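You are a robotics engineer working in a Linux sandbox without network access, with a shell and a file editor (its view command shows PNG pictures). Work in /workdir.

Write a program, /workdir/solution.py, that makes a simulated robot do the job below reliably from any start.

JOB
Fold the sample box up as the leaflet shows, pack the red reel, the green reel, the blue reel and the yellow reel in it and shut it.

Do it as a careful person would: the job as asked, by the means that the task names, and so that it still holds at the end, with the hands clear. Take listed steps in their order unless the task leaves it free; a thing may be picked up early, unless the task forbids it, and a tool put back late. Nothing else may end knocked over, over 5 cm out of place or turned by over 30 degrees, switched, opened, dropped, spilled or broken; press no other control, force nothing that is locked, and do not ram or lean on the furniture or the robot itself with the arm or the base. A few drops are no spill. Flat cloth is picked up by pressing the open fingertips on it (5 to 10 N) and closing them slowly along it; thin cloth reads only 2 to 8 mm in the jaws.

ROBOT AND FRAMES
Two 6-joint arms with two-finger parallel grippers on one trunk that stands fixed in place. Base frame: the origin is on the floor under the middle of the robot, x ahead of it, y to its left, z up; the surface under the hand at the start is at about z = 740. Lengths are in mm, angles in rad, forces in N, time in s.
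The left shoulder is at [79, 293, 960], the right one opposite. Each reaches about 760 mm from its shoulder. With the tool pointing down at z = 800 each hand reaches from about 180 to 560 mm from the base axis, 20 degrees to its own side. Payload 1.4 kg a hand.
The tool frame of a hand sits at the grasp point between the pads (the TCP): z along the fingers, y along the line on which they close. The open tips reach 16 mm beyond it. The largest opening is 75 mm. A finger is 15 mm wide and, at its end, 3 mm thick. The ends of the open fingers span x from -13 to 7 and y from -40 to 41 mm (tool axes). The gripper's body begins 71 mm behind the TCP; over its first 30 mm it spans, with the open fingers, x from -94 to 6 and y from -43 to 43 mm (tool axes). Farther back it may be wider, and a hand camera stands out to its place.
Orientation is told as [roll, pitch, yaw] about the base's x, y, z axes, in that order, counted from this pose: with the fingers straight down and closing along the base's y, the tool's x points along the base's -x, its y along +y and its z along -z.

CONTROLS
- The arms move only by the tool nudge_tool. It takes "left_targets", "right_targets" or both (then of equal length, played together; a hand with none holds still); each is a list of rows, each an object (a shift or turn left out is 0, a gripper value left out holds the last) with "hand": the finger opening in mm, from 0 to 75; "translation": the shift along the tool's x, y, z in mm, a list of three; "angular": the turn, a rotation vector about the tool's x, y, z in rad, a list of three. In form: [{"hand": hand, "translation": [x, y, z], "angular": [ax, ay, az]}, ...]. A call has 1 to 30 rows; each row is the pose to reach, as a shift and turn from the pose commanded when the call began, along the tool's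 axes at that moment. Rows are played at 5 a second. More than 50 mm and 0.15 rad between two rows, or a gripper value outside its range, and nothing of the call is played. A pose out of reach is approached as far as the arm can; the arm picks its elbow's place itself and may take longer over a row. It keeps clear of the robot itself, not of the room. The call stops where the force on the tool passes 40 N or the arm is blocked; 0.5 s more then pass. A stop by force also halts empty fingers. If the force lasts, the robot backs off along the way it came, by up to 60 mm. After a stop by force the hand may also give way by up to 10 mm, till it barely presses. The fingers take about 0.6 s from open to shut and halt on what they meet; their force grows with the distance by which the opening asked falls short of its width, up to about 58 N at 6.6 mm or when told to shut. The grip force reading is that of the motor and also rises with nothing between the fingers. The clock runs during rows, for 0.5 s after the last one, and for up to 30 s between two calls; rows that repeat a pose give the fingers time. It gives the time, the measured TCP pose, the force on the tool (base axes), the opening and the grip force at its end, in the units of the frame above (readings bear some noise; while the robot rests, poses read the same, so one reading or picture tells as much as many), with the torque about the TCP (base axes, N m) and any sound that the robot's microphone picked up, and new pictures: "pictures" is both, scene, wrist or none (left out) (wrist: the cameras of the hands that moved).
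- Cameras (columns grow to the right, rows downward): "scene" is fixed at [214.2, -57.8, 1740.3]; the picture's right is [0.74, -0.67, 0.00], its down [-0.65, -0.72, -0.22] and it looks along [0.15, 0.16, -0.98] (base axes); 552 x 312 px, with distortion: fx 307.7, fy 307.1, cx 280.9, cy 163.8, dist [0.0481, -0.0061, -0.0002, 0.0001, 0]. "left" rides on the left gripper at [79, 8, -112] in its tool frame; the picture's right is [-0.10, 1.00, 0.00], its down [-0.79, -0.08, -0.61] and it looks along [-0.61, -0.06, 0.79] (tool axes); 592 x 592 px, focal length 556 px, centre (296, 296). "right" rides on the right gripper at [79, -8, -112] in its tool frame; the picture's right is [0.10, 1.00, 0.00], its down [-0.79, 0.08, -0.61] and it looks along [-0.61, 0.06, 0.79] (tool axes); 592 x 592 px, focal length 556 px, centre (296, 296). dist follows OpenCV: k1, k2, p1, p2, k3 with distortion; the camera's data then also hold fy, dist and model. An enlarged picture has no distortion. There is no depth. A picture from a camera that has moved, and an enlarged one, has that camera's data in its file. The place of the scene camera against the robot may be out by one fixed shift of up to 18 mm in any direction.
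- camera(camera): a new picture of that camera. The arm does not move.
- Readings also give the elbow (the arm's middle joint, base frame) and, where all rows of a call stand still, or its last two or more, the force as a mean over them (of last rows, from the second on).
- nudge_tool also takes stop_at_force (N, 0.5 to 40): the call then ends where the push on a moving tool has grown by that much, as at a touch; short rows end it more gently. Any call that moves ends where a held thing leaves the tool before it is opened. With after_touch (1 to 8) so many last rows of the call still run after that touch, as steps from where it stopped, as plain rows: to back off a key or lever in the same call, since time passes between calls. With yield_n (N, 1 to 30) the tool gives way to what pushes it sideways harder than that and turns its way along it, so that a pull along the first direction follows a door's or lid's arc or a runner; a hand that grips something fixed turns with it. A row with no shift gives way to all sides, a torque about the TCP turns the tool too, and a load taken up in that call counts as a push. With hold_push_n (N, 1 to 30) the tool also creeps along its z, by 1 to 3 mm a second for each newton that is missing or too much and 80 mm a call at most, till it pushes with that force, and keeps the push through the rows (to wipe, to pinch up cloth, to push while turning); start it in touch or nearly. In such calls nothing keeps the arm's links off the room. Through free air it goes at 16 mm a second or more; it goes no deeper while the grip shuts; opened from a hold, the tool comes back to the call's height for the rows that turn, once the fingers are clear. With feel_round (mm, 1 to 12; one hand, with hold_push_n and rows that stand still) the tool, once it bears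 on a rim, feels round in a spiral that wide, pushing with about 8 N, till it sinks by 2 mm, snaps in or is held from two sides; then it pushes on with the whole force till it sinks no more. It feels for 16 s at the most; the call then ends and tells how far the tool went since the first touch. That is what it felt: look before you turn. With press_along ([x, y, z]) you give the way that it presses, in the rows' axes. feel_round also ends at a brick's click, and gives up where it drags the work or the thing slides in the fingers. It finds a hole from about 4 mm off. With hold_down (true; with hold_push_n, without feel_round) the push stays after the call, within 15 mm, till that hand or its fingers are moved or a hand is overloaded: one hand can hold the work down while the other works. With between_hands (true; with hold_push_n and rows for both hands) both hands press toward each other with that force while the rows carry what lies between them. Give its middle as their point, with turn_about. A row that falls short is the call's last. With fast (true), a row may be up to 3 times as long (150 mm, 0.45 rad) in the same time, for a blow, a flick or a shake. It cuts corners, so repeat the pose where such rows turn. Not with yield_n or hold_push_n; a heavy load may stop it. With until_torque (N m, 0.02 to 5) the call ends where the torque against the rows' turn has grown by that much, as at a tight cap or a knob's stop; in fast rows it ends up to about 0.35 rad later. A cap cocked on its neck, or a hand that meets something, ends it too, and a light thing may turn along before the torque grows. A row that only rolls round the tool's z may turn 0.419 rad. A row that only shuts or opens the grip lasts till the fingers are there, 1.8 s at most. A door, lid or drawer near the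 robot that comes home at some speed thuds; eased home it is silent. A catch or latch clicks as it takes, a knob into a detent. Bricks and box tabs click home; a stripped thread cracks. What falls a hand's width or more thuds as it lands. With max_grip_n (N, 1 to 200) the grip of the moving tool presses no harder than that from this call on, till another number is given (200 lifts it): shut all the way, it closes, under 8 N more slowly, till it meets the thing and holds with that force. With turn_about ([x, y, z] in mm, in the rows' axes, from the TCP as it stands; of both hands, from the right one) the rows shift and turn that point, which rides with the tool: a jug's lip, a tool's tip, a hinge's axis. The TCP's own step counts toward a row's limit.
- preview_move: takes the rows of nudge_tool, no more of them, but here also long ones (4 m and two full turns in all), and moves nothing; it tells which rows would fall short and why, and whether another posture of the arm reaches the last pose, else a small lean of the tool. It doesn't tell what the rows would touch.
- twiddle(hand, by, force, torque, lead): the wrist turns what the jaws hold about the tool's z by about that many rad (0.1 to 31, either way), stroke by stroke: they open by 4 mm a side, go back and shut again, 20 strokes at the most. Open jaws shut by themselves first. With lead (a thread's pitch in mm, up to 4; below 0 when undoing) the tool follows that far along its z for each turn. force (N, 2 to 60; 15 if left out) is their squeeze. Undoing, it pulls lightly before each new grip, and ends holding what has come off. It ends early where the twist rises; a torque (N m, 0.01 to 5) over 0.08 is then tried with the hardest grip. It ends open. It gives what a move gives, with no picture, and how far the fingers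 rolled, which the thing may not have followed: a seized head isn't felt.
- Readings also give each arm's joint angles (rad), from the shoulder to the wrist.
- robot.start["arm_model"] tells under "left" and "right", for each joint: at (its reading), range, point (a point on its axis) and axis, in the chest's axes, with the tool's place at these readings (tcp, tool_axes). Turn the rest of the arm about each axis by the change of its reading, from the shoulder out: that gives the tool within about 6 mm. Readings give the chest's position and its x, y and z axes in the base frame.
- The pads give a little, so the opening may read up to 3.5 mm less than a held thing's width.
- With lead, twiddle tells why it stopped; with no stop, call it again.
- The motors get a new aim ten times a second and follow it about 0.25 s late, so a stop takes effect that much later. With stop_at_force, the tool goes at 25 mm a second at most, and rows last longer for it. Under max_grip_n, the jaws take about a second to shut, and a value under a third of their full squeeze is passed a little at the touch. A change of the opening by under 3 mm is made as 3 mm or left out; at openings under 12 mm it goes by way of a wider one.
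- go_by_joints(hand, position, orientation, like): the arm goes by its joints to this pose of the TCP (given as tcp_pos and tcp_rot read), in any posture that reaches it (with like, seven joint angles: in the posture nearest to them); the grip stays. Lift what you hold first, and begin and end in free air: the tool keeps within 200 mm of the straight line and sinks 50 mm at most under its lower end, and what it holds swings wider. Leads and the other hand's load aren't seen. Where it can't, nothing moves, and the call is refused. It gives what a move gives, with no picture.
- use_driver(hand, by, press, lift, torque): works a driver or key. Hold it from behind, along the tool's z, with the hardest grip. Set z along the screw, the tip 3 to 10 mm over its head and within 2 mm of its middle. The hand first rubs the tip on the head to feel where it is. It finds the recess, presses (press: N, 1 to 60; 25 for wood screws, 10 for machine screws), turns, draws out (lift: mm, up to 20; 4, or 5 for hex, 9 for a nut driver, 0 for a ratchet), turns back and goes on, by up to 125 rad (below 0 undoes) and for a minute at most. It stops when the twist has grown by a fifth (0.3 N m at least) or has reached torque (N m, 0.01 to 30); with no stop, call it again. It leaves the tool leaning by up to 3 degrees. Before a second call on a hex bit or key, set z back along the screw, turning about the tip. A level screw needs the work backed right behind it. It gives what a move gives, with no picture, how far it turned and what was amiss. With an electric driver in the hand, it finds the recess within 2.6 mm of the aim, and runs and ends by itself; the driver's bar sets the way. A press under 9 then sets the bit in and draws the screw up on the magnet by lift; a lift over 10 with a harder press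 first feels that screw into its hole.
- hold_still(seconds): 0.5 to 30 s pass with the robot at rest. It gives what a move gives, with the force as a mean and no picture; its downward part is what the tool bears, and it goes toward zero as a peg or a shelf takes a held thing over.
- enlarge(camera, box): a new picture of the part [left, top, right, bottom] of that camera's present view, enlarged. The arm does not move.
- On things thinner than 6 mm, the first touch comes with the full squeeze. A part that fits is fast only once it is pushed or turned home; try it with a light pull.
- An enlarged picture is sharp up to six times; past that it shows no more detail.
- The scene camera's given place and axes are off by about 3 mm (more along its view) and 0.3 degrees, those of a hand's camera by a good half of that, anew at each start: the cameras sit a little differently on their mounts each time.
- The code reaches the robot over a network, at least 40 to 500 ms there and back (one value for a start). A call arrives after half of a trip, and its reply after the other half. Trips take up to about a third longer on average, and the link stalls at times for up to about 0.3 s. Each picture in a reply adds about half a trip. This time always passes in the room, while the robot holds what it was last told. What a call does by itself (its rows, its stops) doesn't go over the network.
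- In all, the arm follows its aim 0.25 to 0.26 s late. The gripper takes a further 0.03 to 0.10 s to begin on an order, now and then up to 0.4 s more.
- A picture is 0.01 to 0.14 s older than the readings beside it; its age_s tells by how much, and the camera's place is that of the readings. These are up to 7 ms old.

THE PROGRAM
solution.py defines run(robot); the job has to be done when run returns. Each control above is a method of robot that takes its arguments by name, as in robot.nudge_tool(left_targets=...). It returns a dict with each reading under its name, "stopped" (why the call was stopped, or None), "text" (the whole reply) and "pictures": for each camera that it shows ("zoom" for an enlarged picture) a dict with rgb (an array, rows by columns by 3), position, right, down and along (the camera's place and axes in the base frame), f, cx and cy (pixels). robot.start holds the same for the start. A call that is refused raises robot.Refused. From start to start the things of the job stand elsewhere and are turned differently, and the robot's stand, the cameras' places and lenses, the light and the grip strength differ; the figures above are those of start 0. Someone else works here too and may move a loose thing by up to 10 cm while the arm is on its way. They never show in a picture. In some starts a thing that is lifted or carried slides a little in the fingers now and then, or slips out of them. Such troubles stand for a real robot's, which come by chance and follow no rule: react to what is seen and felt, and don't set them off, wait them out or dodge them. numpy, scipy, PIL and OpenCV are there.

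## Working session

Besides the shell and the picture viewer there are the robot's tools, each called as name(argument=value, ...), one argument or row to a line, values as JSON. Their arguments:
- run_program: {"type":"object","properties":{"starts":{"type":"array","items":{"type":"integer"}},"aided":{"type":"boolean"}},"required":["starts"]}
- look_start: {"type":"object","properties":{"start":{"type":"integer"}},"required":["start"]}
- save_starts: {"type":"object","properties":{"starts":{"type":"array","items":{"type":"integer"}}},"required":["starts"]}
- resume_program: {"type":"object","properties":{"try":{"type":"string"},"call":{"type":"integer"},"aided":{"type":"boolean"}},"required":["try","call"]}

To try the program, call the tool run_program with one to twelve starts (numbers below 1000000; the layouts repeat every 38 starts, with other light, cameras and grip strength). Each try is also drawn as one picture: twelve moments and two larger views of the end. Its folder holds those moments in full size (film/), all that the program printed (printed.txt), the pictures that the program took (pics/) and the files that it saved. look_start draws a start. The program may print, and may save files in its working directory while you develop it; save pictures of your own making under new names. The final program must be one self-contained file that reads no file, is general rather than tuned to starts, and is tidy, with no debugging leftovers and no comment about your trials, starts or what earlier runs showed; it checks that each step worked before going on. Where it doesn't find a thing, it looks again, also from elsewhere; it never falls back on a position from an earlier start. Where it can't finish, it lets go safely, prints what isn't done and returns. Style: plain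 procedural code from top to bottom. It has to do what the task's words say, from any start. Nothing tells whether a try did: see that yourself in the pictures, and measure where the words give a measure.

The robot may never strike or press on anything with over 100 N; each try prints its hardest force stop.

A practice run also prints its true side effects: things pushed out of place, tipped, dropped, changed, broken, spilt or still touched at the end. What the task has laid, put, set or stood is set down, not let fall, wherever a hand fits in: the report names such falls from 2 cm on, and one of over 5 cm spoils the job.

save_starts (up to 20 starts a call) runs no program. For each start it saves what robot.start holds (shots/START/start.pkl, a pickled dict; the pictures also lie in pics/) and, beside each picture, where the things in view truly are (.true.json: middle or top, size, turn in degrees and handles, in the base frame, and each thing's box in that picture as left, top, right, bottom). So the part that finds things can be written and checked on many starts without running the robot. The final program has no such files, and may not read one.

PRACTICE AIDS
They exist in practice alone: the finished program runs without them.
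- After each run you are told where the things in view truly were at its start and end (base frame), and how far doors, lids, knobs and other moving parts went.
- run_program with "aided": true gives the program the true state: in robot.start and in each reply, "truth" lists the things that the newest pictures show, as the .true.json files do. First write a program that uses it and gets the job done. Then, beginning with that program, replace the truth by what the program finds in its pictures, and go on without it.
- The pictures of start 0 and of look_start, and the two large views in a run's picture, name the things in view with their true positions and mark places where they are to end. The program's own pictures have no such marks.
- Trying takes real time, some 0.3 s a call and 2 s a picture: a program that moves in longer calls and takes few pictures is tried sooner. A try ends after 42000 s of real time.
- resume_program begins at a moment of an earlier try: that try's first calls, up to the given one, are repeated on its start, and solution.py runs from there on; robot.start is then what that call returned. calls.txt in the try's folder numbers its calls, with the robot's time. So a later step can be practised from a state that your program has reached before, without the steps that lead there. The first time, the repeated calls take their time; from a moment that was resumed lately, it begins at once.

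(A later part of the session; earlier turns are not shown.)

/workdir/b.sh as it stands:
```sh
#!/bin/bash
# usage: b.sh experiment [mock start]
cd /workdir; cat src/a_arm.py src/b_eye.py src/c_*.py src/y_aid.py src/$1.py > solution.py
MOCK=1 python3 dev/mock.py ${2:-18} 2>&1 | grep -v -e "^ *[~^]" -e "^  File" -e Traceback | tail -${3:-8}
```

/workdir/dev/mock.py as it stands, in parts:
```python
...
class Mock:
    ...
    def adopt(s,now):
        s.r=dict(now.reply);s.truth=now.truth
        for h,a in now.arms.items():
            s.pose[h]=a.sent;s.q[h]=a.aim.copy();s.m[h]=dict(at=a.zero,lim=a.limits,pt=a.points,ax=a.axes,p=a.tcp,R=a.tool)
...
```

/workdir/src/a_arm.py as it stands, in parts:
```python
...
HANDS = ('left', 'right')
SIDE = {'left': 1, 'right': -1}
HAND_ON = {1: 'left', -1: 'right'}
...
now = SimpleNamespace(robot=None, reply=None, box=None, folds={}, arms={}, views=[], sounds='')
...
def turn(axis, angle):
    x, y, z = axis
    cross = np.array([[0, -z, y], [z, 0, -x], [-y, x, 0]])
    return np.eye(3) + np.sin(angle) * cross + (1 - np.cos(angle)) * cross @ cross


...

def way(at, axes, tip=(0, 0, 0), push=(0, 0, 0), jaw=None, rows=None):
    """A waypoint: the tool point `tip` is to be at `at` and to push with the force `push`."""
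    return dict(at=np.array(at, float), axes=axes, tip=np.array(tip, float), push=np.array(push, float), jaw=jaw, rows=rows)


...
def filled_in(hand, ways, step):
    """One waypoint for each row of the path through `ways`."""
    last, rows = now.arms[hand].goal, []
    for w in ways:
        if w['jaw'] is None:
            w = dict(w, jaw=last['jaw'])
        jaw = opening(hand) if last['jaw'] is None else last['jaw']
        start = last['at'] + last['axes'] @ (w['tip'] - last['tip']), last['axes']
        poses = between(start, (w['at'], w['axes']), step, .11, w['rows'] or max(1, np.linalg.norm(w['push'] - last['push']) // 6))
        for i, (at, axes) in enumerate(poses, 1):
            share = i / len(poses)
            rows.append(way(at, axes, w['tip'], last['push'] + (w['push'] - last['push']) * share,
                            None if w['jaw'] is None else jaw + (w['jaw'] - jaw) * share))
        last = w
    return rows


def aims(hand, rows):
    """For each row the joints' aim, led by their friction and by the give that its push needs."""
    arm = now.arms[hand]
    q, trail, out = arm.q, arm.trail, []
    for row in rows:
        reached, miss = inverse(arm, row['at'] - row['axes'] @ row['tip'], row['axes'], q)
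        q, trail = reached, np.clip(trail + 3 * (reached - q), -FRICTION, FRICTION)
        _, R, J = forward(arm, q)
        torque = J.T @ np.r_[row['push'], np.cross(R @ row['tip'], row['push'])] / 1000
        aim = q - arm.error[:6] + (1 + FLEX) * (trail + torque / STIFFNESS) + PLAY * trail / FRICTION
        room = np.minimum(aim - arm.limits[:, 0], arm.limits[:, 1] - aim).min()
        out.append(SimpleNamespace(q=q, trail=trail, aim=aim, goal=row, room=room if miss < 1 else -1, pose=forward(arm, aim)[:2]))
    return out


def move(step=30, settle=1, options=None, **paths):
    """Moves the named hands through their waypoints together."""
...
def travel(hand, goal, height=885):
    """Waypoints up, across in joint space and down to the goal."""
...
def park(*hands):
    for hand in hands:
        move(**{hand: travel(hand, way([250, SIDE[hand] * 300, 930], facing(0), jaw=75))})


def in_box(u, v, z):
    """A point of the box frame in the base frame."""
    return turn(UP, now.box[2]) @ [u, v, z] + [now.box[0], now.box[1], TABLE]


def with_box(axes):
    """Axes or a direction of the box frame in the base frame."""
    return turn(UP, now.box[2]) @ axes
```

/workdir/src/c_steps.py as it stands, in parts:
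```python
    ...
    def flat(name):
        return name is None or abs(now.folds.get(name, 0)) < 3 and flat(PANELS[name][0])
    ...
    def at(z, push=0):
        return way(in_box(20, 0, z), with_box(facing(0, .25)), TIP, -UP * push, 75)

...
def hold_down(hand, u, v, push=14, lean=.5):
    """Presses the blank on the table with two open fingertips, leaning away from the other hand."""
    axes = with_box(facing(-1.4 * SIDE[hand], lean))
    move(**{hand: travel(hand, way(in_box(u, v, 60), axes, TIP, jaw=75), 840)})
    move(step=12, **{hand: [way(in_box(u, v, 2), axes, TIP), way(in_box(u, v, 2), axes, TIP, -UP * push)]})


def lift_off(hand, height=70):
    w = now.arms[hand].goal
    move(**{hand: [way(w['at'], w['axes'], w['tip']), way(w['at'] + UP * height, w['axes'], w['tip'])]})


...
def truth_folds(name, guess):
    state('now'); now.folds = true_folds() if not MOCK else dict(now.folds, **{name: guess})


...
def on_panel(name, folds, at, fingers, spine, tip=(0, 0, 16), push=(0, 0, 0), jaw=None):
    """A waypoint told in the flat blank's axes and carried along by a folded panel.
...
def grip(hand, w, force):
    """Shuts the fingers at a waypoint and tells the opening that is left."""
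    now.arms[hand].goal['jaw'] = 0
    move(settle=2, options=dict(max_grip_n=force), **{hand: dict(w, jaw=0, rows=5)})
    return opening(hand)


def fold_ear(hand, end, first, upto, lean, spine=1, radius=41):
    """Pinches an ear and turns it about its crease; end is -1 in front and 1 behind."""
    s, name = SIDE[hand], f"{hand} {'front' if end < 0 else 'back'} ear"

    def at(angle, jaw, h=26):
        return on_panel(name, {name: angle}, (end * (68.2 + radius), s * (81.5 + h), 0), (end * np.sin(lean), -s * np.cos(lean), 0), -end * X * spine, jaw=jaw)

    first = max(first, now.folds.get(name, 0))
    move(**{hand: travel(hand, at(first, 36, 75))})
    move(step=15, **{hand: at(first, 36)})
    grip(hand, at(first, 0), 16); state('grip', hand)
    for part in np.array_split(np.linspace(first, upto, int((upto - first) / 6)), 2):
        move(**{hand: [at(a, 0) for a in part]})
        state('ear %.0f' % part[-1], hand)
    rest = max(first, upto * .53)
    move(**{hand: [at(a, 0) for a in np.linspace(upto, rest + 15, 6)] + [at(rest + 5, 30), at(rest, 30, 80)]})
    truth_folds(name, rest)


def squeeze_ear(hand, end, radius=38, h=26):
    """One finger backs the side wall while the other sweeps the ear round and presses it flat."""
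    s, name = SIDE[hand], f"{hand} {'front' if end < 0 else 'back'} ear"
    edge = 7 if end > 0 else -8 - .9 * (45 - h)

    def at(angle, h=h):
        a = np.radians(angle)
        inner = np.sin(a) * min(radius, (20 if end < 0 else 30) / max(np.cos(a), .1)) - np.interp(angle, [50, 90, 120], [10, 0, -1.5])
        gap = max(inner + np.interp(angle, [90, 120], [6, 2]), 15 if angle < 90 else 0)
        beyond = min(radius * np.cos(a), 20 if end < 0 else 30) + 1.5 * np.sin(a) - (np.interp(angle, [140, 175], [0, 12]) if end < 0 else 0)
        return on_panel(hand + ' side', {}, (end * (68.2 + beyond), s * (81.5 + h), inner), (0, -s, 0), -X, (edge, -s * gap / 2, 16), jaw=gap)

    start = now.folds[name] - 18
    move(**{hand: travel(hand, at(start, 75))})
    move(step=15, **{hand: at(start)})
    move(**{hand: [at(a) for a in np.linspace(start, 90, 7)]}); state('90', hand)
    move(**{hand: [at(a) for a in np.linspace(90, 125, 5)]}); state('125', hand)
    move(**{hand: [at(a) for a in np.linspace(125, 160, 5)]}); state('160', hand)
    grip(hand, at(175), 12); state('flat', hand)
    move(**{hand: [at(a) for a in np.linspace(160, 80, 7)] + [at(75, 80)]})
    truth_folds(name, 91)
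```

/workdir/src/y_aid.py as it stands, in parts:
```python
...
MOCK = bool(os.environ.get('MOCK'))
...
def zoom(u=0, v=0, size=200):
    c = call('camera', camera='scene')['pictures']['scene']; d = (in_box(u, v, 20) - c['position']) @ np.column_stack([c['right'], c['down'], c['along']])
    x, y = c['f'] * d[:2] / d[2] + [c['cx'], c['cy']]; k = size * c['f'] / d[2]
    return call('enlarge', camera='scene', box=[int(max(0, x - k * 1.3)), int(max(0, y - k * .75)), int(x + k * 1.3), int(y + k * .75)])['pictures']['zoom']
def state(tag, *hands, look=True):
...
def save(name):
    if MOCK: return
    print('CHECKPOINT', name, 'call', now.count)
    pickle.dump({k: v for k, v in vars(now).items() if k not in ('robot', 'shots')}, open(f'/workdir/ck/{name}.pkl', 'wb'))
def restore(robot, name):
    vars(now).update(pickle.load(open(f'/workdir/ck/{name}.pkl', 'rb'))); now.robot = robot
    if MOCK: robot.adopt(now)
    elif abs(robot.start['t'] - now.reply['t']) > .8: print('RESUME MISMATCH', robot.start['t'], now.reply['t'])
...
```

View /workdir/runs/047_start7/film.png

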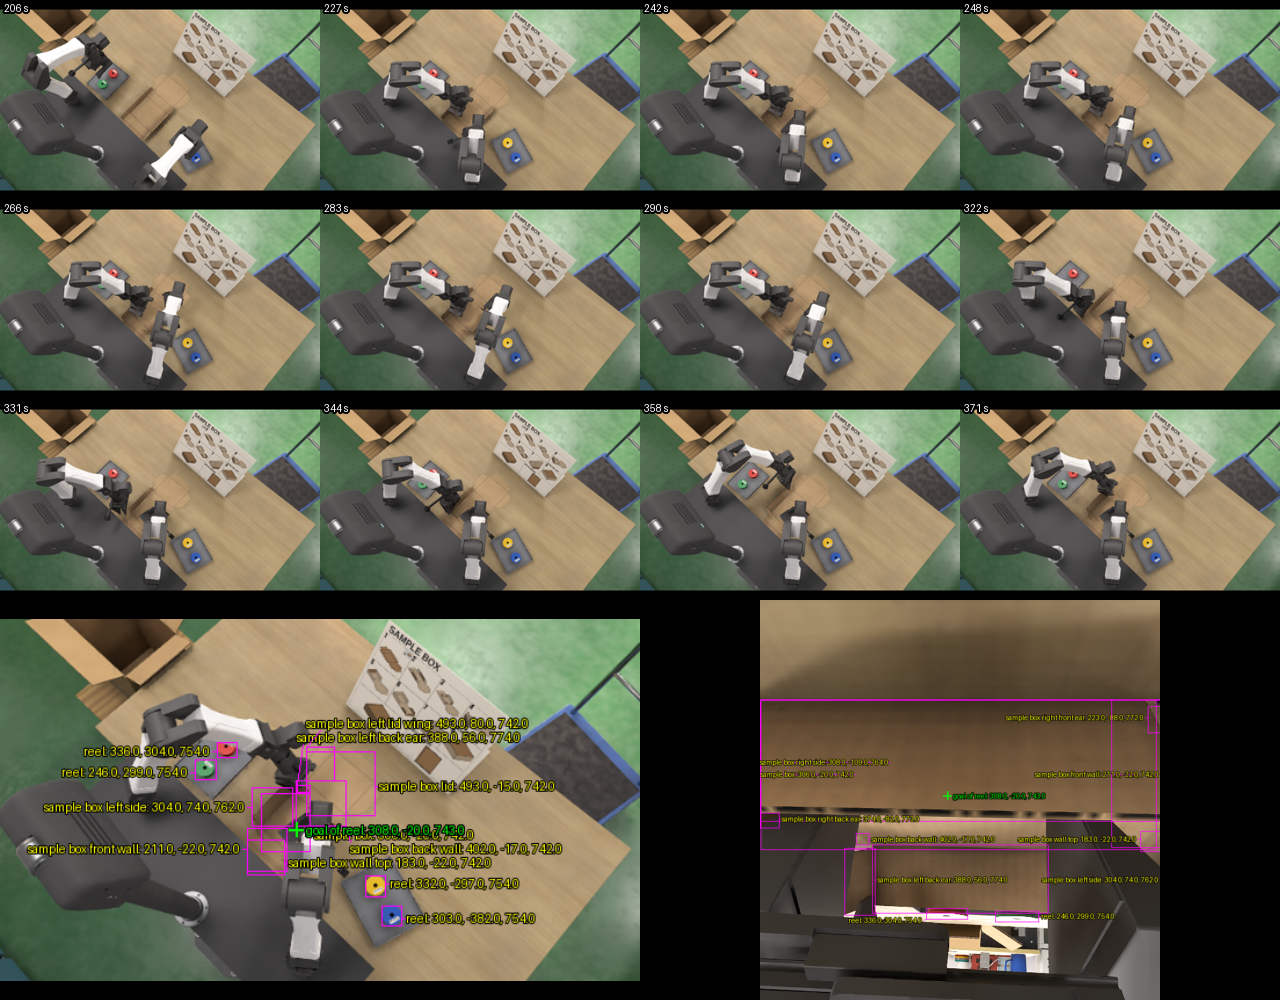

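```bash
cd /workdir; python3 - <<'E'
s=open('src/c_steps.py').read()
s=s.replace("edge = 7 if end > 0 else -8 - .9 * (45 - h)","edge = 7 if end > 0 else -21")
s=s.replace("def at(angle, h=h):","def at(angle, h=h, force=1.3):")
s=s.replace("np.interp(angle, [90, 120], [6, 2])","np.interp(angle, [115, 140], [14, 2])")
s=s.replace("(0, -s, 0), -X, (edge, -s * gap / 2, 16), jaw=gap)","(0, -s, 0), -X, (edge, -s * gap / 2, 16),\n                        force * np.array([-end * np.sin(a) ** .5, 0, max(0, np.cos(a))]), gap)")
s=s.replace("travel(hand, at(start, 75))","travel(hand, at(start, 75, 0))").replace("{hand: at(start)})","{hand: at(start, h, 0)})")
s=s.replace("[at(a) for a in np.linspace(160, 80, 7)] + [at(75, 80)]","[at(a, h, 0) for a in np.linspace(160, 80, 7)] + [at(75, 80, 0)]")
open('src/c_steps.py','w').write(s)
E
cat > src/e3.py <<'E'
def run(robot):
    restore(robot, 'sides7')
    for hand in 'right', 'left':
        other = HAND_ON[-SIDE[hand]]
        hold_down(other, -12, 52 * SIDE[other], 12)
        fold_ear(hand, -1, 0, 66, 0, -1, 46); squeeze_ear(hand, -1)
        fold_ear(hand, 1, 0, 60, 0); squeeze_ear(hand, 1)
        lift_off(other); park(*HANDS)
    zoom(); save('ears7')
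E
sed -i 's/        state(.ear %.0f. % part\[-1\], hand)/        pass/; s/grip(hand, at(first, 0), 16); state(.grip., hand)/grip(hand, at(first, 0), 16)/' src/c_steps.py
./b.sh e3 7 20
```

```text
mock ok 64 calls
```

resume_program(
  try="043_start7",
  call=97,
  aided=true,
)

```text
start 7: the program ran to its end; ended at 388 s after 88 calls; force stops 0; side effects: none; picture: runs/048_start7/film.png
truly, at the start (base frame, mm): sample box middle [306.0, -21.0, 741.0], turned -90.0 degrees; reel middle [336.0, 304.0, 754.0], turned 93.0 degrees; sample box inside top [307.0, -21.0, 743.0], turned -90.0 degrees; reel middle [246.0, 299.0, 754.0], turned 93.0 degrees; reel middle [303.0, -382.0, 754.0], turned -19.0 degrees; reel middle [332.0, -297.0, 754.0], turned -19.0 degrees; sample box left side middle [305.0, 85.0, 741.0], turned to -0.0 degrees (shut 90.0, open 0.0); sample box right back ear middle [401.0, -126.0, 741.0], turned to 0.0 degrees (shut 90.0, open 0.0); sample box right side middle [306.0, -126.0, 741.0], turned to -0.0 degrees (shut 90.0, open 0.0); sample box left back ear middle [400.0, 85.0, 741.0], turned to 0.0 degrees (shut 90.0, open 0.0); sample box left front ear middle [207.0, 84.0, 741.0], turned to -0.0 degrees (shut 90.0, open 0.0); sample box back wall middle [401.0, -20.0, 741.0], turned to -0.0 degrees (shut 90.0, open 0.0); sample box right lid wing middle [495.0, -115.0, 741.0], turned to 0.0 degrees (shut 90.0, open 0.0); sample box right front ear middle [209.0, -127.0, 741.0], turned to -0.0 degrees (shut 90.0, open 0.0); sample box front wall middle [210.0, -21.0, 741.0], turned to -0.0 degrees (shut 90.0, open 0.0); second sample tray middle [318.0, -340.0, 746.0], turned -19.0 degrees
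truly, at the end (base frame, mm): sample box middle [307.0, -21.0, 742.0], turned -89.0 degrees; reel middle [336.0, 304.0, 754.0], turned 93.0 degrees; sample box inside top [309.0, -21.0, 743.0], turned -89.0 degrees; reel middle [246.0, 299.0, 754.0], turned 93.0 degrees; reel middle [303.0, -382.0, 754.0], turned -19.0 degrees; reel middle [332.0, -297.0, 754.0], turned -19.0 degrees; first sample tray middle [291.0, 301.0, 746.0], turned 93.0 degrees; second sample tray middle [318.0, -340.0, 746.0], turned -19.0 degrees; sample box right side middle [308.0, -112.0, 764.0], turned to 68.6 degrees (shut 90.0, open 0.0); sample box right front ear middle [232.0, -86.0, 774.0], turned to 74.1 degrees (shut 90.0, open 0.0); sample box left side middle [306.0, 70.0, 764.0], turned to 67.5 degrees (shut 90.0, open 0.0); sample box right back ear middle [374.0, -86.0, 774.0], turned to 93.9 degrees (shut 90.0, open 0.0); sample box left front ear middle [236.0, 42.0, 775.0], turned to 85.6 degrees (shut 90.0, open 0.0); sample box left back ear middle [373.0, 45.0, 774.0], turned to 94.2 degrees (shut 90.0, open 0.0); sample box front wall middle [211.0, -22.0, 742.0], turned to 0.0 degrees (shut 90.0, open 0.0); sample box wall top middle [184.0, -22.0, 742.0], turned to -0.0 degrees (shut 90.0, open 0.0)
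truly, parts that move: sample box left side turns from 90 (shut) to 0 (open) degrees: -0 at the start, -0 to 83.6 on the way, 67.5 at the end; sample box right back ear turns from 90 (shut) to 0 (open) degrees: 0 at the start, -0.7 to 172 on the way, 93.9 at the end; sample box right side turns from 90 (shut) to 0 (open) degrees: -0 at the start, -0 to 84.2 on the way, 68.6 at the end; sample box left back ear turns from 90 (shut) to 0 (open) degrees: 0 at the start, -0.8 to 172 on the way, 94.2 at the end; sample box left front ear turns from 90 (shut) to 0 (open) degrees: -0 at the start, -0.8 to 172 on the way, 85.6 at the end; sample box back wall turns from 90 (shut) to 0 (open) degrees: -0 at the start, -0 to -0 on the way, -0 at the end; sample box right lid wing turns from 90 (shut) to 0 (open) degrees: 0 at the start, 0 to 0 on the way, 0 at the end; sample box right front ear turns from 90 (shut) to 0 (open) degrees: -0 at the start, -0.9 to 172 on the way, 74.1 at the end
now #106 | 307,-21,741 y0 t0 ls=73 rfe=31 rs=72 
90 #110 r e[1,0,0] F[-4,0,1] o52.4 g0 | 307,-21,741 y0 t0 ls=73 rfe=75 rs=84 
125 #112 r e[2,5,2] F[-6,-2,2] o40.7 g0 | 307,-21,741 y0 t0 rfe=115 ls=73 rs=84 
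160 #114 r e[0,1,0] F[-5,-2,2] o14.4 g1 | 307,-21,741 y0 t0 rfe=163 ls=73 rs=76 
flat #116 r e[-7,1,1] F[-5,0,3] o6.8 g38 | 307,-21,741 y0 t0 rfe=172 ls=73 rs=72 
now #118 | 307,-21,741 y0 t0 ls=73 rfe=83 rs=67 
now #125 | 307,-22,741 y0 t0 ls=73 rbe=29 rs=68 rfe=83 
90 #129 r e[-3,-5,-4] F[5,0,-3] o51.7 g0 | 307,-22,741 y0 t0 rbe=103 ls=73 rs=76 rfe=83 
125 #131 r e[-3,-2,-3] F[6,1,-1] o42.6 g0 | 307,-22,741 y0 t0 rbe=136 ls=73 rs=71 rfe=83 
160 #133 r e[-2,0,-3] F[0,2,1] o19.4 g0 | 307,-22,741 y0 t0 rbe=163 ls=73 rs=67 rfe=83 
flat #135 r e[-1,1,-1] F[4,3,0] o8.0 g34 | 307,-22,741 y0 t0 rbe=172 ls=73 rs=68 rfe=83 
now #137 | 307,-22,741 y0 t0 ls=73 rbe=94 rs=66 rfe=83 
now #149 | 307,-22,741 y0 t0 rs=68 rfe=60 lfe=32 rbe=94 ls=72 
90 #153 l e[1,-1,0] F[-4,1,0] o52.1 g0 | 307,-22,741 y0 t0 lfe=74 rs=68 rfe=60 rbe=94 ls=84 
125 #155 l e[2,-4,3] F[-4,2,1] o42.9 g0 | 307,-22,741 y0 t0 lfe=109 rs=68 rfe=60 ls=82 rbe=94 
160 #157 l e[1,-5,3] F[0,0,1] o22.0 g1 | 307,-22,741 y0 t0 lfe=157 rs=68 ls=79 rfe=60 rbe=94 
flat #159 l e[-6,0,1] F[-5,1,2] o7.2 g12 | 307,-22,741 y0 t0 lfe=172 rs=68 ls=73 rfe=60 rbe=94 
now #161 | 307,-22,741 y0 t0 rs=68 rfe=60 lfe=86 rbe=94 ls=68 
now #168 | 307,-21,741 y1 t0 rs=68 rfe=60 lbe=29 rbe=94 ls=69 lfe=86 
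90 #172 l e[-2,5,-5] F[5,0,-1] o52.4 g0 | 307,-21,741 y1 t0 lbe=104 rs=68 rfe=60 ls=79 rbe=94 lfe=86 
125 #174 l e[-2,3,-4] F[5,-2,-2] o43.3 g0 | 307,-21,741 y1 t0 lbe=134 rs=68 ls=72 rfe=60 rbe=94 lfe=86 
160 #176 l e[-2,-1,-2] F[7,-4,0] o22.4 g0 | 307,-21,741 y1 t0 lbe=159 rs=69 ls=68 rfe=60 rbe=94 lfe=86 
flat #178 l e[0,0,-2] F[5,-3,0] o8.0 g15 | 307,-21,741 y1 t0 lbe=172 rs=69 ls=70 rfe=60 rbe=94 lfe=86 
now #180 | 307,-21,741 y1 t0 rs=69 rfe=60 lbe=94 rbe=94 ls=68 lfe=86 
CHECKPOINT ears7 call 185
```

```bash
cd /workdir; python3 - <<'E'
s=open('src/c_steps.py').read()
a=s.index('def squeeze_ear')
s=s[:a]+'''def squeeze_ear(hand, end, radius=38, h=26):
    """One finger backs the side wall while the other sweeps the ear round and presses it flat."""
    s, name = SIDE[hand], f"{hand} {'front' if end < 0 else 'back'} ear"
    edge, farthest = (7, 30) if end > 0 else (-19, 20)

    def at(angle, force=0, h=h, clear=0):
        a = np.radians(angle)
        inner = np.sin(a) * min(radius, farthest / max(np.cos(a), .1)) - np.interp(angle, [50, 90, 120], [10, 0, -1.5])
        gap = max(inner + 2 + clear, 15 if angle < 90 else 0)
        beyond = min(radius * np.cos(a), farthest) + 1.5 * np.sin(a)
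        return on_panel(hand + ' side', {}, (end * (68.2 + beyond), s * (81.5 + h), inner + np.interp(angle, [90, 130], [0, 4])), (0, -s, 0), -X,
                        (edge, -s * gap / 2, 16), force * np.array([-end * np.sin(a) ** .5, 0, max(0, np.cos(a))]), gap)

    start = now.folds[name] - 18
    move(**{hand: travel(hand, at(start, 0, 75, 10))})
    move(step=15, **{hand: [at(start, 0, h, 10)] + [at(a, 1.3, h, np.interp(a, [110, 135], [10, 0])) for a in np.linspace(start, 165, 20)]}); state('165', hand)
    grip(hand, at(175), 12); state('flat', hand)
    for part in np.array_split(np.linspace(168, 78, 16), 4):
        move(**{hand: [at(a) for a in part]}); state('%.0f' % part[-1], hand)
    move(**{hand: at(75, 0, 80, 6)})
    truth_folds(name, 91)
'''
s=s.replace("TIP, jaw=75), 840)})\n    move(step=12, **{hand: [way(in_box(u, v, 2)","TIP, jaw=40))})\n    move(step=12, **{hand: [way(in_box(u, v, 2)")
open('src/c_steps.py','w').write(s)
E
cat > src/e3.py <<'E'
def run(robot):
    restore(robot, 'sides7')
    for hand in 'right',:
        other = HAND_ON[-SIDE[hand]]
        hold_down(other, -5, 52 * SIDE[other], 12)
        fold_ear(hand, -1, 0, 66, 0, -1, 46); squeeze_ear(hand, -1)
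        fold_ear(hand, 1, 0, 60, 0); squeeze_ear(hand, 1)
        lift_off(other); park(*HANDS)
E
./b.sh e3 7 20
```

```text
mock ok 33 calls
```

resume_program(
  try="043_start7",
  call=97,
  aided=true,
)

```text
start 7: the program ran to its end; ended at 307 s after 49 calls; force stops 0; side effects: none; picture: runs/049_start7/film.png
truly, at the start (base frame, mm): sample box middle [306.0, -21.0, 741.0], turned -90.0 degrees; reel middle [336.0, 304.0, 754.0], turned 93.0 degrees; sample box inside top [307.0, -21.0, 743.0], turned -90.0 degrees; reel middle [246.0, 299.0, 754.0], turned 93.0 degrees; reel middle [303.0, -382.0, 754.0], turned -19.0 degrees; reel middle [332.0, -297.0, 754.0], turned -19.0 degrees; sample box left side middle [305.0, 85.0, 741.0], turned to -0.0 degrees (shut 90.0, open 0.0); sample box right back ear middle [401.0, -126.0, 741.0], turned to 0.0 degrees (shut 90.0, open 0.0); sample box right side middle [306.0, -126.0, 741.0], turned to -0.0 degrees (shut 90.0, open 0.0); sample box left back ear middle [400.0, 85.0, 741.0], turned to 0.0 degrees (shut 90.0, open 0.0); sample box left front ear middle [207.0, 84.0, 741.0], turned to -0.0 degrees (shut 90.0, open 0.0); sample box back wall middle [401.0, -20.0, 741.0], turned to -0.0 degrees (shut 90.0, open 0.0); sample box right lid wing middle [495.0, -115.0, 741.0], turned to 0.0 degrees (shut 90.0, open 0.0); sample box right front ear middle [209.0, -127.0, 741.0], turned to -0.0 degrees (shut 90.0, open 0.0); sample box front wall middle [210.0, -21.0, 741.0], turned to -0.0 degrees (shut 90.0, open 0.0); second sample tray middle [318.0, -340.0, 746.0], turned -19.0 degrees
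truly, at the end (base frame, mm): sample box middle [307.0, -22.0, 742.0], turned -90.0 degrees; reel middle [336.0, 304.0, 754.0], turned 93.0 degrees; sample box inside top [309.0, -22.0, 743.0], turned -90.0 degrees; reel middle [246.0, 299.0, 754.0], turned 93.0 degrees; reel middle [303.0, -382.0, 754.0], turned -19.0 degrees; reel middle [332.0, -297.0, 754.0], turned -19.0 degrees; first sample tray middle [291.0, 301.0, 746.0], turned 93.0 degrees; second sample tray middle [318.0, -340.0, 746.0], turned -19.0 degrees; sample box right side middle [308.0, -110.0, 765.0], turned to 73.4 degrees (shut 90.0, open 0.0); sample box right front ear middle [242.0, -83.0, 773.0], turned to 94.6 degrees (shut 90.0, open 0.0); sample box left front ear middle [209.0, 66.0, 764.0], turned to -0.8 degrees (shut 90.0, open 0.0); sample box left side middle [307.0, 67.0, 765.0], turned to 73.1 degrees (shut 90.0, open 0.0); sample box right back ear middle [373.0, -84.0, 772.0], turned to 95.2 degrees (shut 90.0, open 0.0); sample box left back ear middle [402.0, 68.0, 764.0], turned to -0.8 degrees (shut 90.0, open 0.0); sample box front wall middle [211.0, -22.0, 742.0], turned to 0.0 degrees (shut 90.0, open 0.0); sample box wall top middle [184.0, -23.0, 742.0], turned to -0.0 degrees (shut 90.0, open 0.0)
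truly, parts that move: sample box left side turns from 90 (shut) to 0 (open) degrees: -0 at the start, -0 to 73.1 on the way, 73.1 at the end; sample box right back ear turns from 90 (shut) to 0 (open) degrees: 0 at the start, -0.7 to 172 on the way, 95.2 at the end; sample box right side turns from 90 (shut) to 0 (open) degrees: -0 at the start, -0 to 83.1 on the way, 73.4 at the end; sample box left back ear turns from 90 (shut) to 0 (open) degrees: 0 at the start, -0.8 to 0 on the way, -0.8 at the end; sample box left front ear turns from 90 (shut) to 0 (open) degrees: -0 at the start, -0.8 to -0 on the way, -0.8 at the end; sample box back wall turns from 90 (shut) to 0 (open) degrees: -0 at the start, -0 to -0 on the way, 0 at the end; sample box right lid wing turns from 90 (shut) to 0 (open) degrees: 0 at the start, 0 to 0 on the way, 0 at the end; sample box right front ear turns from 90 (shut) to 0 (open) degrees: -0 at the start, -0.7 to 172 on the way, 94.6 at the end
now #106 | 307,-21,741 y0 t0 ls=73 rfe=31 rs=72 
165 #109 r e[-1,5,4] F[0,1,2] o20.5 g0 | 307,-21,741 y0 t0 rfe=157 ls=73 rs=83 
flat #111 r e[0,-3,2] F[-1,0,5] o6.5 g21 | 307,-21,741 y0 t0 rfe=172 ls=73 rs=74 
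150 #113 r e[1,-2,1] F[3,-1,0] o22.8 g0 | 307,-21,741 y0 t0 rfe=145 ls=73 rs=73 
126 #115 r e[2,-2,-1] F[3,2,-1] o35.0 g0 | 307,-21,741 y0 t0 rfe=121 ls=73 rs=74 
102 #117 r e[1,-2,0] F[4,1,-1] o41.0 g0 | 307,-21,741 y0 t0 rfe=98 ls=73 rs=73 
78 #119 r e[0,-2,-1] F[4,1,-2] o38.0 g0 | 307,-21,741 y0 t0 ls=73 rfe=95 rs=73 
now #121 | 307,-21,741 y0 t0 ls=73 rfe=95 rs=73 
now #128 | 307,-22,741 y0 t0 ls=73 rbe=29 rs=73 rfe=95 
165 #131 r e[-2,-1,-2] F[4,2,-1] o18.6 g0 | 307,-22,741 y0 t0 rbe=164 ls=73 rs=75 rfe=95 
flat #133 r e[-1,-2,-2] F[3,3,0] o8.0 g28 | 307,-22,741 y0 t0 rbe=172 ls=73 rs=75 rfe=95 
150 #135 r e[-4,-4,-1] F[-6,-4,1] o22.0 g1 | 307,-22,741 y0 t0 rbe=153 ls=73 rs=74 rfe=95 
126 #137 r e[-3,-4,-2] F[-6,-2,2] o34.2 g1 | 307,-22,741 y0 t0 rbe=132 ls=73 rs=74 rfe=95 
102 #139 r e[-2,-3,-1] F[-4,-1,0] o40.3 g0 | 307,-22,741 y0 t0 rbe=108 ls=73 rs=72 rfe=95 
78 #141 r e[0,-1,0] F[0,0,0] o37.2 g0 | 307,-22,741 y0 t0 rbe=95 ls=73 rs=73 rfe=95 
now #143 | 307,-22,741 y0 t0 ls=73 rbe=95 rs=73 rfe=95
```

```bash
cd /workdir; python3 - <<'E'
s=open('src/a_arm.py').read()
s=s.replace('''def way(at, axes, tip=(0, 0, 0), push=(0, 0, 0), jaw=None, rows=None):
    """A waypoint: the tool point `tip` is to be at `at` and to push with the force `push`."""
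    return dict(at=np.array(at, float), axes=axes, tip=np.array(tip, float), push=np.array(push, float), jaw=jaw, rows=rows)''',
'''def way(at, axes, tip=(0, 0, 0), push=(0, 0, 0), jaw=None, rows=None, twist=(0, 0, 0)):
    """A waypoint: the tool point `tip` is to be at `at`, and to give the force `push` and the torque `twist` (N mm)."""
    return dict(at=np.array(at, float), axes=axes, tip=np.array(tip, float), push=np.array(push, float), jaw=jaw, rows=rows,
                twist=np.array(twist, float))''')
s=s.replace('''            rows.append(way(at, axes, w['tip'], last['push'] + (w['push'] - last['push']) * share,
                            None if w['jaw'] is None else jaw + (w['jaw'] - jaw) * share))''',
'''            push, twist = (last[key] + (w[key] - last[key]) * share for key in ('push', 'twist'))
            rows.append(way(at, axes, w['tip'], push, None if w['jaw'] is None else jaw + (w['jaw'] - jaw) * share, twist=twist))''')
s=s.replace("np.cross(R @ row['tip'], row['push'])]","np.cross(R @ row['tip'], row['push']) + row['twist']]")
open('src/a_arm.py','w').write(s)
s=open('src/y_aid.py').read()
s=s.replace("    if MOCK: robot.adopt(now)","    for a in now.arms.values(): a.goal.setdefault('twist', np.zeros(3))\n    if MOCK: robot.adopt(now)")
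open('src/y_aid.py','w').write(s)
s=open('src/c_steps.py').read()
s=s.replace("""np.linspace(start, 165, 20)]}); state('165', hand)""","""np.linspace(start, 165, 20)]})""")
s=s.replace("""    for part in np.array_split(np.linspace(168, 78, 16), 4):
        move(**{hand: [at(a) for a in part]}); state('%.0f' % part[-1], hand)
    move(**{hand: at(75, 0, 80, 6)})
""","""    move(**{hand: [at(a) for a in np.linspace(168, 78, 24)] + [at(75, 0, 80, 6)]})
""")
s=s.replace("""    for part in np.array_split(np.linspace(first, upto, int((upto - first) / 6)), 2):
        move(**{hand: [at(a, 0) for a in part]})
        pass
""","""    move(**{hand: [at(a, 0) for a in np.linspace(first, upto, int((upto - first) / 6))]})
""")
open('src/c_steps.py','w').write(s)
E
cat > src/c_z_front.py <<'E'


def swung(w, pivot, degrees, shift=0, push=(0, 0, 0), twist=0):
    """A waypoint turned nose down about a line across the box through (u, z), then shifted along u."""
    R, centre = turn(with_box(Y), -np.radians(degrees)), in_box(pivot[0], 0, pivot[1])
    return way(centre + R @ (w['at'] - centre) + with_box(X) * shift, R @ w['axes'], w['tip'], with_box(push), w['jaw'], twist=with_box(-Y) * twist)


def side_grasp(hand, angle, h=12, jaw=0, u=-48, lean=-.3):
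    s, name = SIDE[hand], hand + ' side'
    return on_panel(name, {name: angle}, (u, s * (81.5 + h), 0), (np.sin(lean), -s * np.cos(lean), 0), -X, jaw=jaw)


def break_front(hand, upto=70):
    """Takes the box by a side wall and tips it on to its nose, so that the table bends the front wall up."""
    angle = now.folds[hand + ' side']
    move(**{hand: travel(hand, side_grasp(hand, angle, 75, 30))})
    move(step=15, **{hand: side_grasp(hand, angle, jaw=30)})
    grip(hand, side_grasp(hand, angle), 200); state('grip', hand)
    held = side_grasp(hand, 88)
    out = max(0, now.table_edge + 175 - now.box[0])

    def tipped(degrees, load=1):
        shift = np.interp(degrees, [0, 20, 45, 55], [out, out + 10, max(out + 10, 400 - now.box[0]), max(out + 10, 430 - now.box[0])])
        down = np.interp(degrees, [0, 15, 30], [6, 6, 4]) * load
        return swung(held, (-71.6, 0), degrees, shift, (load * (20 < degrees < 55) * 1.5, 0, -down), np.interp(degrees, [0, 10, 25], [100, 500, 300]) * load)

    move(step=10, **{hand: [held, tipped(0, 0)]})
    for part in np.array_split(np.linspace(0, upto, 24), 4):
        move(**{hand: [tipped(a) for a in part]}); state('tip %.0f' % part[-1], hand)
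    move(**{hand: [tipped(a, np.interp(a, [upto / 2, upto], [0, .8])) for a in np.linspace(upto, 0, 20)] + [held]})
    truth_folds('front', upto / 2)
    return held
E
cat > src/e3.py <<'E'
def run(robot):
    restore(robot, 'sides7')
    for hand in 'right', 'left':
        other = HAND_ON[-SIDE[hand]]
        hold_down(other, -5, 52 * SIDE[other], 12)
        fold_ear(hand, -1, 0, 66, 0, -1, 46); squeeze_ear(hand, -1)
        fold_ear(hand, 1, 0, 60, 0); squeeze_ear(hand, 1)
        lift_off(other); park(*HANDS)
    zoom(); save('ears7')
    now.table_edge = 306 - 205
    held = break_front('left'); zoom()
    save('front7')
E
./b.sh e3 7 20
```

```text
mock ok 59 calls
```

resume_program(
  try="043_start7",
  call=97,
  aided=true,
)

```text
start 7: the program ran to its end; ended at 410 s after 77 calls; force stops 0; side effects: sample box left side is still touched; picture: runs/050_start7/film.png
truly, at the start (base frame, mm): sample box middle [306.0, -21.0, 741.0], turned -90.0 degrees; reel middle [336.0, 304.0, 754.0], turned 93.0 degrees; sample box inside top [307.0, -21.0, 743.0], turned -90.0 degrees; reel middle [246.0, 299.0, 754.0], turned 93.0 degrees; reel middle [303.0, -382.0, 754.0], turned -19.0 degrees; reel middle [332.0, -297.0, 754.0], turned -19.0 degrees; sample box left side middle [305.0, 85.0, 741.0], turned to -0.0 degrees (shut 90.0, open 0.0); sample box right back ear middle [401.0, -126.0, 741.0], turned to 0.0 degrees (shut 90.0, open 0.0); sample box right side middle [306.0, -126.0, 741.0], turned to -0.0 degrees (shut 90.0, open 0.0); sample box left back ear middle [400.0, 85.0, 741.0], turned to 0.0 degrees (shut 90.0, open 0.0); sample box left front ear middle [207.0, 84.0, 741.0], turned to -0.0 degrees (shut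 90.0, open 0.0); sample box back wall middle [401.0, -20.0, 741.0], turned to -0.0 degrees (shut 90.0, open 0.0); sample box right lid wing middle [495.0, -115.0, 741.0], turned to 0.0 degrees (shut 90.0, open 0.0); sample box right front ear middle [209.0, -127.0, 741.0], turned to -0.0 degrees (shut 90.0, open 0.0); sample box front wall middle [210.0, -21.0, 741.0], turned to -0.0 degrees (shut 90.0, open 0.0); second sample tray middle [318.0, -340.0, 746.0], turned -19.0 degrees
truly, at the end (base frame, mm): sample box middle [310.0, -23.0, 743.0], turned -89.0 degrees; reel middle [336.0, 304.0, 754.0], turned 93.0 degrees; sample box inside top [311.0, -23.0, 745.0], turned -89.0 degrees; reel middle [246.0, 299.0, 754.0], turned 93.0 degrees; reel middle [303.0, -382.0, 754.0], turned -19.0 degrees; reel middle [332.0, -297.0, 754.0], turned -19.0 degrees; sample box left front ear middle [243.0, 30.0, 770.0], turned to 94.6 degrees (shut 90.0, open 0.0); sample box left side middle [309.0, 60.0, 769.0], turned to 86.3 degrees (shut 90.0, open 0.0); sample box front wall middle [217.0, -24.0, 755.0], turned to 28.2 degrees (shut 90.0, open 0.0); sample box wall top middle [193.0, -25.0, 768.0], turned to 0.8 degrees (shut 90.0, open 0.0); sample box left back ear middle [375.0, 33.0, 770.0], turned to 95.1 degrees (shut 90.0, open 0.0); sample box inner wall middle [169.0, -25.0, 781.0], turned to 0.9 degrees (shut 90.0, open 0.0); sample box right front ear middle [244.0, -85.0, 774.0], turned to 93.5 degrees (shut 90.0, open 0.0); sample box back wall middle [405.0, -22.0, 743.0], turned to 0.5 degrees (shut 90.0, open 0.0); sample box right side middle [310.0, -112.0, 764.0], turned to 72.3 degrees (shut 90.0, open 0.0); sample box right back ear middle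 [376.0, -86.0, 773.0], turned to 94.8 degrees (shut 90.0, open 0.0)
truly, parts that move: sample box left side turns from 90 (shut) to 0 (open) degrees: -0 at the start, -0 to 88.7 on the way, 86.3 at the end; sample box right back ear turns from 90 (shut) to 0 (open) degrees: 0 at the start, -0.7 to 172 on the way, 94.8 at the end; sample box right side turns from 90 (shut) to 0 (open) degrees: -0 at the start, -0 to 84.7 on the way, 72.3 at the end; sample box left back ear turns from 90 (shut) to 0 (open) degrees: 0 at the start, -0.8 to 172 on the way, 95.1 at the end; sample box left front ear turns from 90 (shut) to 0 (open) degrees: -0 at the start, -0.8 to 172 on the way, 94.6 at the end; sample box back wall turns from 90 (shut) to 0 (open) degrees: -0 at the start, -0.8 to 0.5 on the way, 0.5 at the end; sample box right lid wing turns from 90 (shut) to 0 (open) degrees: 0 at the start, 0 to 0 on the way, 0 at the end; sample box right front ear turns from 90 (shut) to 0 (open) degrees: -0 at the start, -0.9 to 172 on the way, 93.5 at the end
now #105 | 307,-21,741 y0 t0 ls=73 rfe=31 rs=72 
flat #109 r e[-1,-3,3] F[0,-1,6] o6.5 g13 | 307,-21,741 y0 t0 rfe=172 ls=73 rs=74 
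now #111 | 307,-21,741 y0 t0 ls=73 rfe=95 rs=73 
now #117 | 307,-21,741 y0 t0 ls=73 rbe=29 rs=73 rfe=95 
flat #121 r e[-1,-1,-1] F[3,2,0] o8.0 g12 | 307,-22,741 y0 t0 rbe=172 ls=73 rs=75 rfe=95 
now #123 | 307,-22,741 y0 t0 ls=73 rbe=95 rs=72 rfe=95 
now #134 | 307,-22,741 y0 t0 rs=72 rfe=95 lfe=31 rbe=95 ls=72 
flat #138 l e[-1,3,4] F[1,1,6] o6.1 g12 | 307,-21,741 y0 t0 lfe=172 rs=72 rfe=95 ls=75 rbe=95 
now #140 | 307,-21,741 y0 t0 rs=72 rfe=95 rbe=95 lfe=96 ls=73 
now #146 | 307,-21,741 y0 t0 rs=72 rfe=95 lbe=29 rbe=95 ls=74 lfe=96 
flat #150 l e[-1,3,-2] F[3,-3,0] o8.0 g27 | 307,-21,741 y0 t0 lbe=172 rs=72 ls=75 rfe=95 rbe=95 lfe=96 
now #152 | 307,-21,741 y0 t0 rs=72 rfe=95 lbe=95 rbe=95 ls=74 lfe=96 
CHECKPOINT ears7 call 157
grip #161 l e[-2,2,-4] F[0,1,1] o1.9 g56 | 307,-21,742 y0 t0 lfe=96 ls=73 lbe=95 rfe=95 rs=72 rbe=95 
tip 15 #164 l e[-4,0,-5] F[3,-3,1] o1.9 g57 | 308,-21,759 y0 t14 lfe=96 ls=88 front=14 lbe=95 rfe=95 rs=72 rbe=95 
tip 33 #166 l e[2,3,-3] F[2,-3,1] o1.9 g57 | 351,-19,784 y0 t34 lfe=95 ls=88 front=30 top=3 lbe=95 rfe=94 rs=72 rbe=95 
tip 52 #168 l e[0,3,-2] F[1,-2,2] o1.9 g57 | 391,-18,801 y0 t51 lfe=95 ls=88 front=46 top=3 lbe=95 rfe=94 rs=72 rbe=95 
tip 70 #170 l e[-1,3,-4] F[1,-1,5] o1.9 g57 | 379,-17,809 y0 t69 lfe=95 ls=89 front=67 lbe=95 rfe=94 rs=72 rbe=95 
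now #172 | 309,-23,743 y1 t1 lfe=95 ls=86 front=28 lbe=95 rfe=94 rs=72 rbe=95 
CHECKPOINT front7 call 174
```

```bash
cd /workdir; cat >> src/c_z_front.py <<'E'


def roll_front(carrier, held, tilt=16, upto=62):
    """The other hand takes the inner wall, stands the front wall up and bends the inner wall over it."""
    hand = HAND_ON[-SIDE[carrier]]
    s, rest = SIDE[hand], now.folds['front']

    def at(front, over=0, tilt=0, jaw=0, u=-137, down=0, twist=0):
        w = on_panel('inner', {'front': front, 'top': over * .7, 'inner': over * .3}, (u, s * 32, 0), (np.cos(.45), -s * np.sin(.45), 0), s * Y, jaw=jaw)
        return swung(w, (290, 0), -tilt, 0, (0, 0, -down), -twist)

    move(step=10, **{carrier: [swung(held, (290, 0), -a) for a in np.linspace(0, tilt, 8)]})
    state('lifted', carrier)
    move(**{hand: travel(hand, at(rest, 0, tilt, 50, -200), 930)})
    move(step=12, **{hand: at(rest, 0, tilt, 50)}); state('astride', hand)
    grip(hand, at(rest, 0, tilt), 200); state('grip', hand)
    move(**{carrier: [swung(side_grasp(carrier, 80, jaw=30), (290, 0), -tilt), swung(side_grasp(carrier, 76, 80, 30), (290, 0), -tilt)]})
    park(carrier); state('alone', hand)
    move(step=10, **{hand: [at(a, 0, np.interp(a, [65, 88], [tilt, 0]), twist=2 * (a - rest)) for a in np.linspace(rest, 88, 16)]}); state('up', hand)
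    for part in np.array_split(np.linspace(0, upto, 18), 3):
        move(**{hand: [at(90, a, down=6, twist=np.interp(a, [0, 12, 30], [200, 400, 250])) for a in part]}); state('over %.0f' % part[-1], hand)
    return at
E
cat > src/e5.py <<'E'
def run(robot):
    restore(robot, 'front7'); now.folds['front'] = 28
    roll_front('left', side_grasp('left', 88)); zoom()
    save('over7')
E
./b.sh e5 7 20
```

```text
   room left 174 0.032 [275.  58. 846.] [0.59 0.88 1.27 1.5  1.24 0.48]
   room left 178 -0.067 [294.  76. 909.] [0.46 0.72 1.26 1.6  1.12 0.33]
    m=Mock(int(sys.argv[1]));g['run'](m);print('mock ok',m.n,'calls')
    roll_front('left', side_grasp('left', 88)); zoom()
    move(**{carrier: [swung(side_grasp(carrier, 80, jaw=30), (290, 0), -tilt), swung(side_grasp(carrier, 76, 80, 30), (290, 0), -tilt)]})
    raise Trouble(f'the {hand} hand cannot reach {min(plan, key=lambda row: row.room).goal["at"].round()}')
<run_path>.Trouble: the left hand cannot reach [294.  76. 909.]
```

```bash
cd /workdir; sed -i 's/side_grasp(carrier, 76, 80, 30), (290, 0), -tilt)/side_grasp(carrier, 76, 70, 30, lean=.15), (290, 0), -tilt)/' src/c_z_front.py; ./b.sh e5 7 20
```

```text
   room left 174 0.032 [275.  58. 846.] [0.59 0.88 1.27 1.5  1.24 0.48]
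   room right 183 0.038 [249. -56. 799.] [ 0.53  1.13  1.31  1.5   0.69 -1.26]
mock ok 12 calls
```

resume_program(
  try="050_start7",
  call=174,
  aided=true,
)

```text
start 7: the program ran to its end; ended at 445 s after 20 calls; force stops 0; side effects: sample box right front ear is still touched; picture: runs/051_start7/film.png
truly, at the start (base frame, mm): sample box middle [306.0, -21.0, 741.0], turned -90.0 degrees; reel middle [336.0, 304.0, 754.0], turned 93.0 degrees; sample box inside top [307.0, -21.0, 743.0], turned -90.0 degrees; reel middle [246.0, 299.0, 754.0], turned 93.0 degrees; reel middle [303.0, -382.0, 754.0], turned -19.0 degrees; reel middle [332.0, -297.0, 754.0], turned -19.0 degrees; sample box left side middle [305.0, 85.0, 741.0], turned to -0.0 degrees (shut 90.0, open 0.0); sample box right back ear middle [401.0, -126.0, 741.0], turned to 0.0 degrees (shut 90.0, open 0.0); sample box right side middle [306.0, -126.0, 741.0], turned to -0.0 degrees (shut 90.0, open 0.0); sample box left back ear middle [400.0, 85.0, 741.0], turned to 0.0 degrees (shut 90.0, open 0.0); sample box left front ear middle [207.0, 84.0, 741.0], turned to -0.0 degrees (shut 90.0, open 0.0); sample box back wall middle [401.0, -20.0, 741.0], turned to -0.0 degrees (shut 90.0, open 0.0); sample box right lid wing middle [495.0, -115.0, 741.0], turned to 0.0 degrees (shut 90.0, open 0.0); sample box right front ear middle [209.0, -127.0, 741.0], turned to -0.0 degrees (shut 90.0, open 0.0); sample box front wall middle [210.0, -21.0, 741.0], turned to -0.0 degrees (shut 90.0, open 0.0); second sample tray middle [318.0, -340.0, 746.0], turned -19.0 degrees
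truly, at the end (base frame, mm): sample box middle [332.0, -28.0, 742.0], turned -92.0 degrees; reel middle [336.0, 304.0, 754.0], turned 93.0 degrees; reel middle [246.0, 299.0, 754.0], turned 93.0 degrees; reel middle [303.0, -382.0, 754.0], turned -19.0 degrees; reel middle [332.0, -297.0, 754.0], turned -19.0 degrees; sample box right front ear middle [267.0, -80.0, 767.0], turned to 99.3 degrees (shut 90.0, open 0.0); sample box front wall middle [236.0, -25.0, 742.0], turned to 0.4 degrees (shut 90.0, open 0.0); sample box wall top middle [209.0, -25.0, 742.0], turned to 0.5 degrees (shut 90.0, open 0.0); sample box right side middle [330.0, -111.0, 766.0], turned to 87.3 degrees (shut 90.0, open 0.0); sample box left front ear middle [267.0, 34.0, 773.0], turned to 91.9 degrees (shut 90.0, open 0.0); sample box inner wall middle [182.0, -24.0, 742.0], turned to 0.3 degrees (shut 90.0, open 0.0); sample box left side middle [335.0, 60.0, 765.0], turned to 73.6 degrees (shut 90.0, open 0.0); sample box left back ear middle [400.0, 33.0, 772.0], turned to 94.7 degrees (shut 90.0, open 0.0); sample box back wall middle [428.0, -31.0, 742.0], turned to -0.5 degrees (shut 90.0, open 0.0); first sample tray middle [291.0, 301.0, 746.0], turned 93.0 degrees; sample box lid middle [518.0, -33.0, 742.0], turned to 0.4 degrees (shut 90.0, open 0.0)
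truly, parts that move: sample box left side turns from 90 (shut) to 0 (open) degrees: -0 at the start, -0 to 88.7 on the way, 73.6 at the end; sample box right back ear turns from 90 (shut) to 0 (open) degrees: 0 at the start, -0.7 to 172 on the way, 94.5 at the end; sample box right side turns from 90 (shut) to 0 (open) degrees: -0 at the start, -0 to 87.3 on the way, 87.3 at the end; sample box left back ear turns from 90 (shut) to 0 (open) degrees: 0 at the start, -0.8 to 172 on the way, 94.7 at the end; sample box left front ear turns from 90 (shut) to 0 (open) degrees: -0 at the start, -0.8 to 172 on the way, 91.9 at the end; sample box back wall turns from 90 (shut) to 0 (open) degrees: -0 at the start, -0.8 to 2.8 on the way, -0.5 at the end; sample box right lid wing turns from 90 (shut) to 0 (open) degrees: 0 at the start, 0 to 0 on the way, 0 at the end; sample box right front ear turns from 90 (shut) to 0 (open) degrees: -0 at the start, -0.9 to 172 on the way, 99.3 at the end
lifted #176 l e[6,-1,-7] F[-5,2,0] o1.9 g57 | 323,-23,805 y-2 t17 lfe=95 ls=78 front=-32 lbe=95 top=-4 inner=-4 rfe=94 back=3 rs=72 rbe=95 
astride #179 r e[0,-2,-2] F[-2,0,2] o50.9 g0 | 323,-23,805 y-2 t17 lfe=95 ls=77 rfe=94 front=-32 top=-4 inner=-4 lbe=95 rs=72 back=3 rbe=95 
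grip #181 r e[1,-3,-3] F[-1,0,1] o0.0 g42 | 323,-23,805 y-2 t17 lfe=95 ls=77 rfe=94 front=-32 top=-4 inner=-4 lbe=95 rs=72 back=3 rbe=95 
alone #184 r e[1,-3,-3] F[0,0,2] o0.0 g41 | 333,-23,742 y-3 t0 rfe=94 lfe=92 rs=72 ls=74 rbe=94 lbe=95 
up #186 r e[-5,-3,-2] F[-1,0,2] o0.0 g41 | 333,-23,742 y-3 t0 rfe=94 lfe=92 rs=72 rbe=94 ls=74 lbe=95 
over 18 #188 r e[-11,-15,-13] F[-4,-2,0] o0.0 g40 | 333,-23,742 y-3 t0 rfe=94 rs=72 lfe=92 rbe=94 ls=74 lbe=95 
over 40 #190 r e[4,-7,-17] F[-5,0,1] o0.0 g41 | 333,-23,742 y-3 t0 rfe=94 rs=72 lfe=92 rbe=94 ls=74 lbe=95 
over 62 #192 r e[4,1,-17] F[-4,-1,4] o0.0 g41 | 332,-28,742 y-2 t0 rfe=99 rs=87 lfe=92 rbe=94 ls=74 lbe=95 
CHECKPOINT over7 call 194
```

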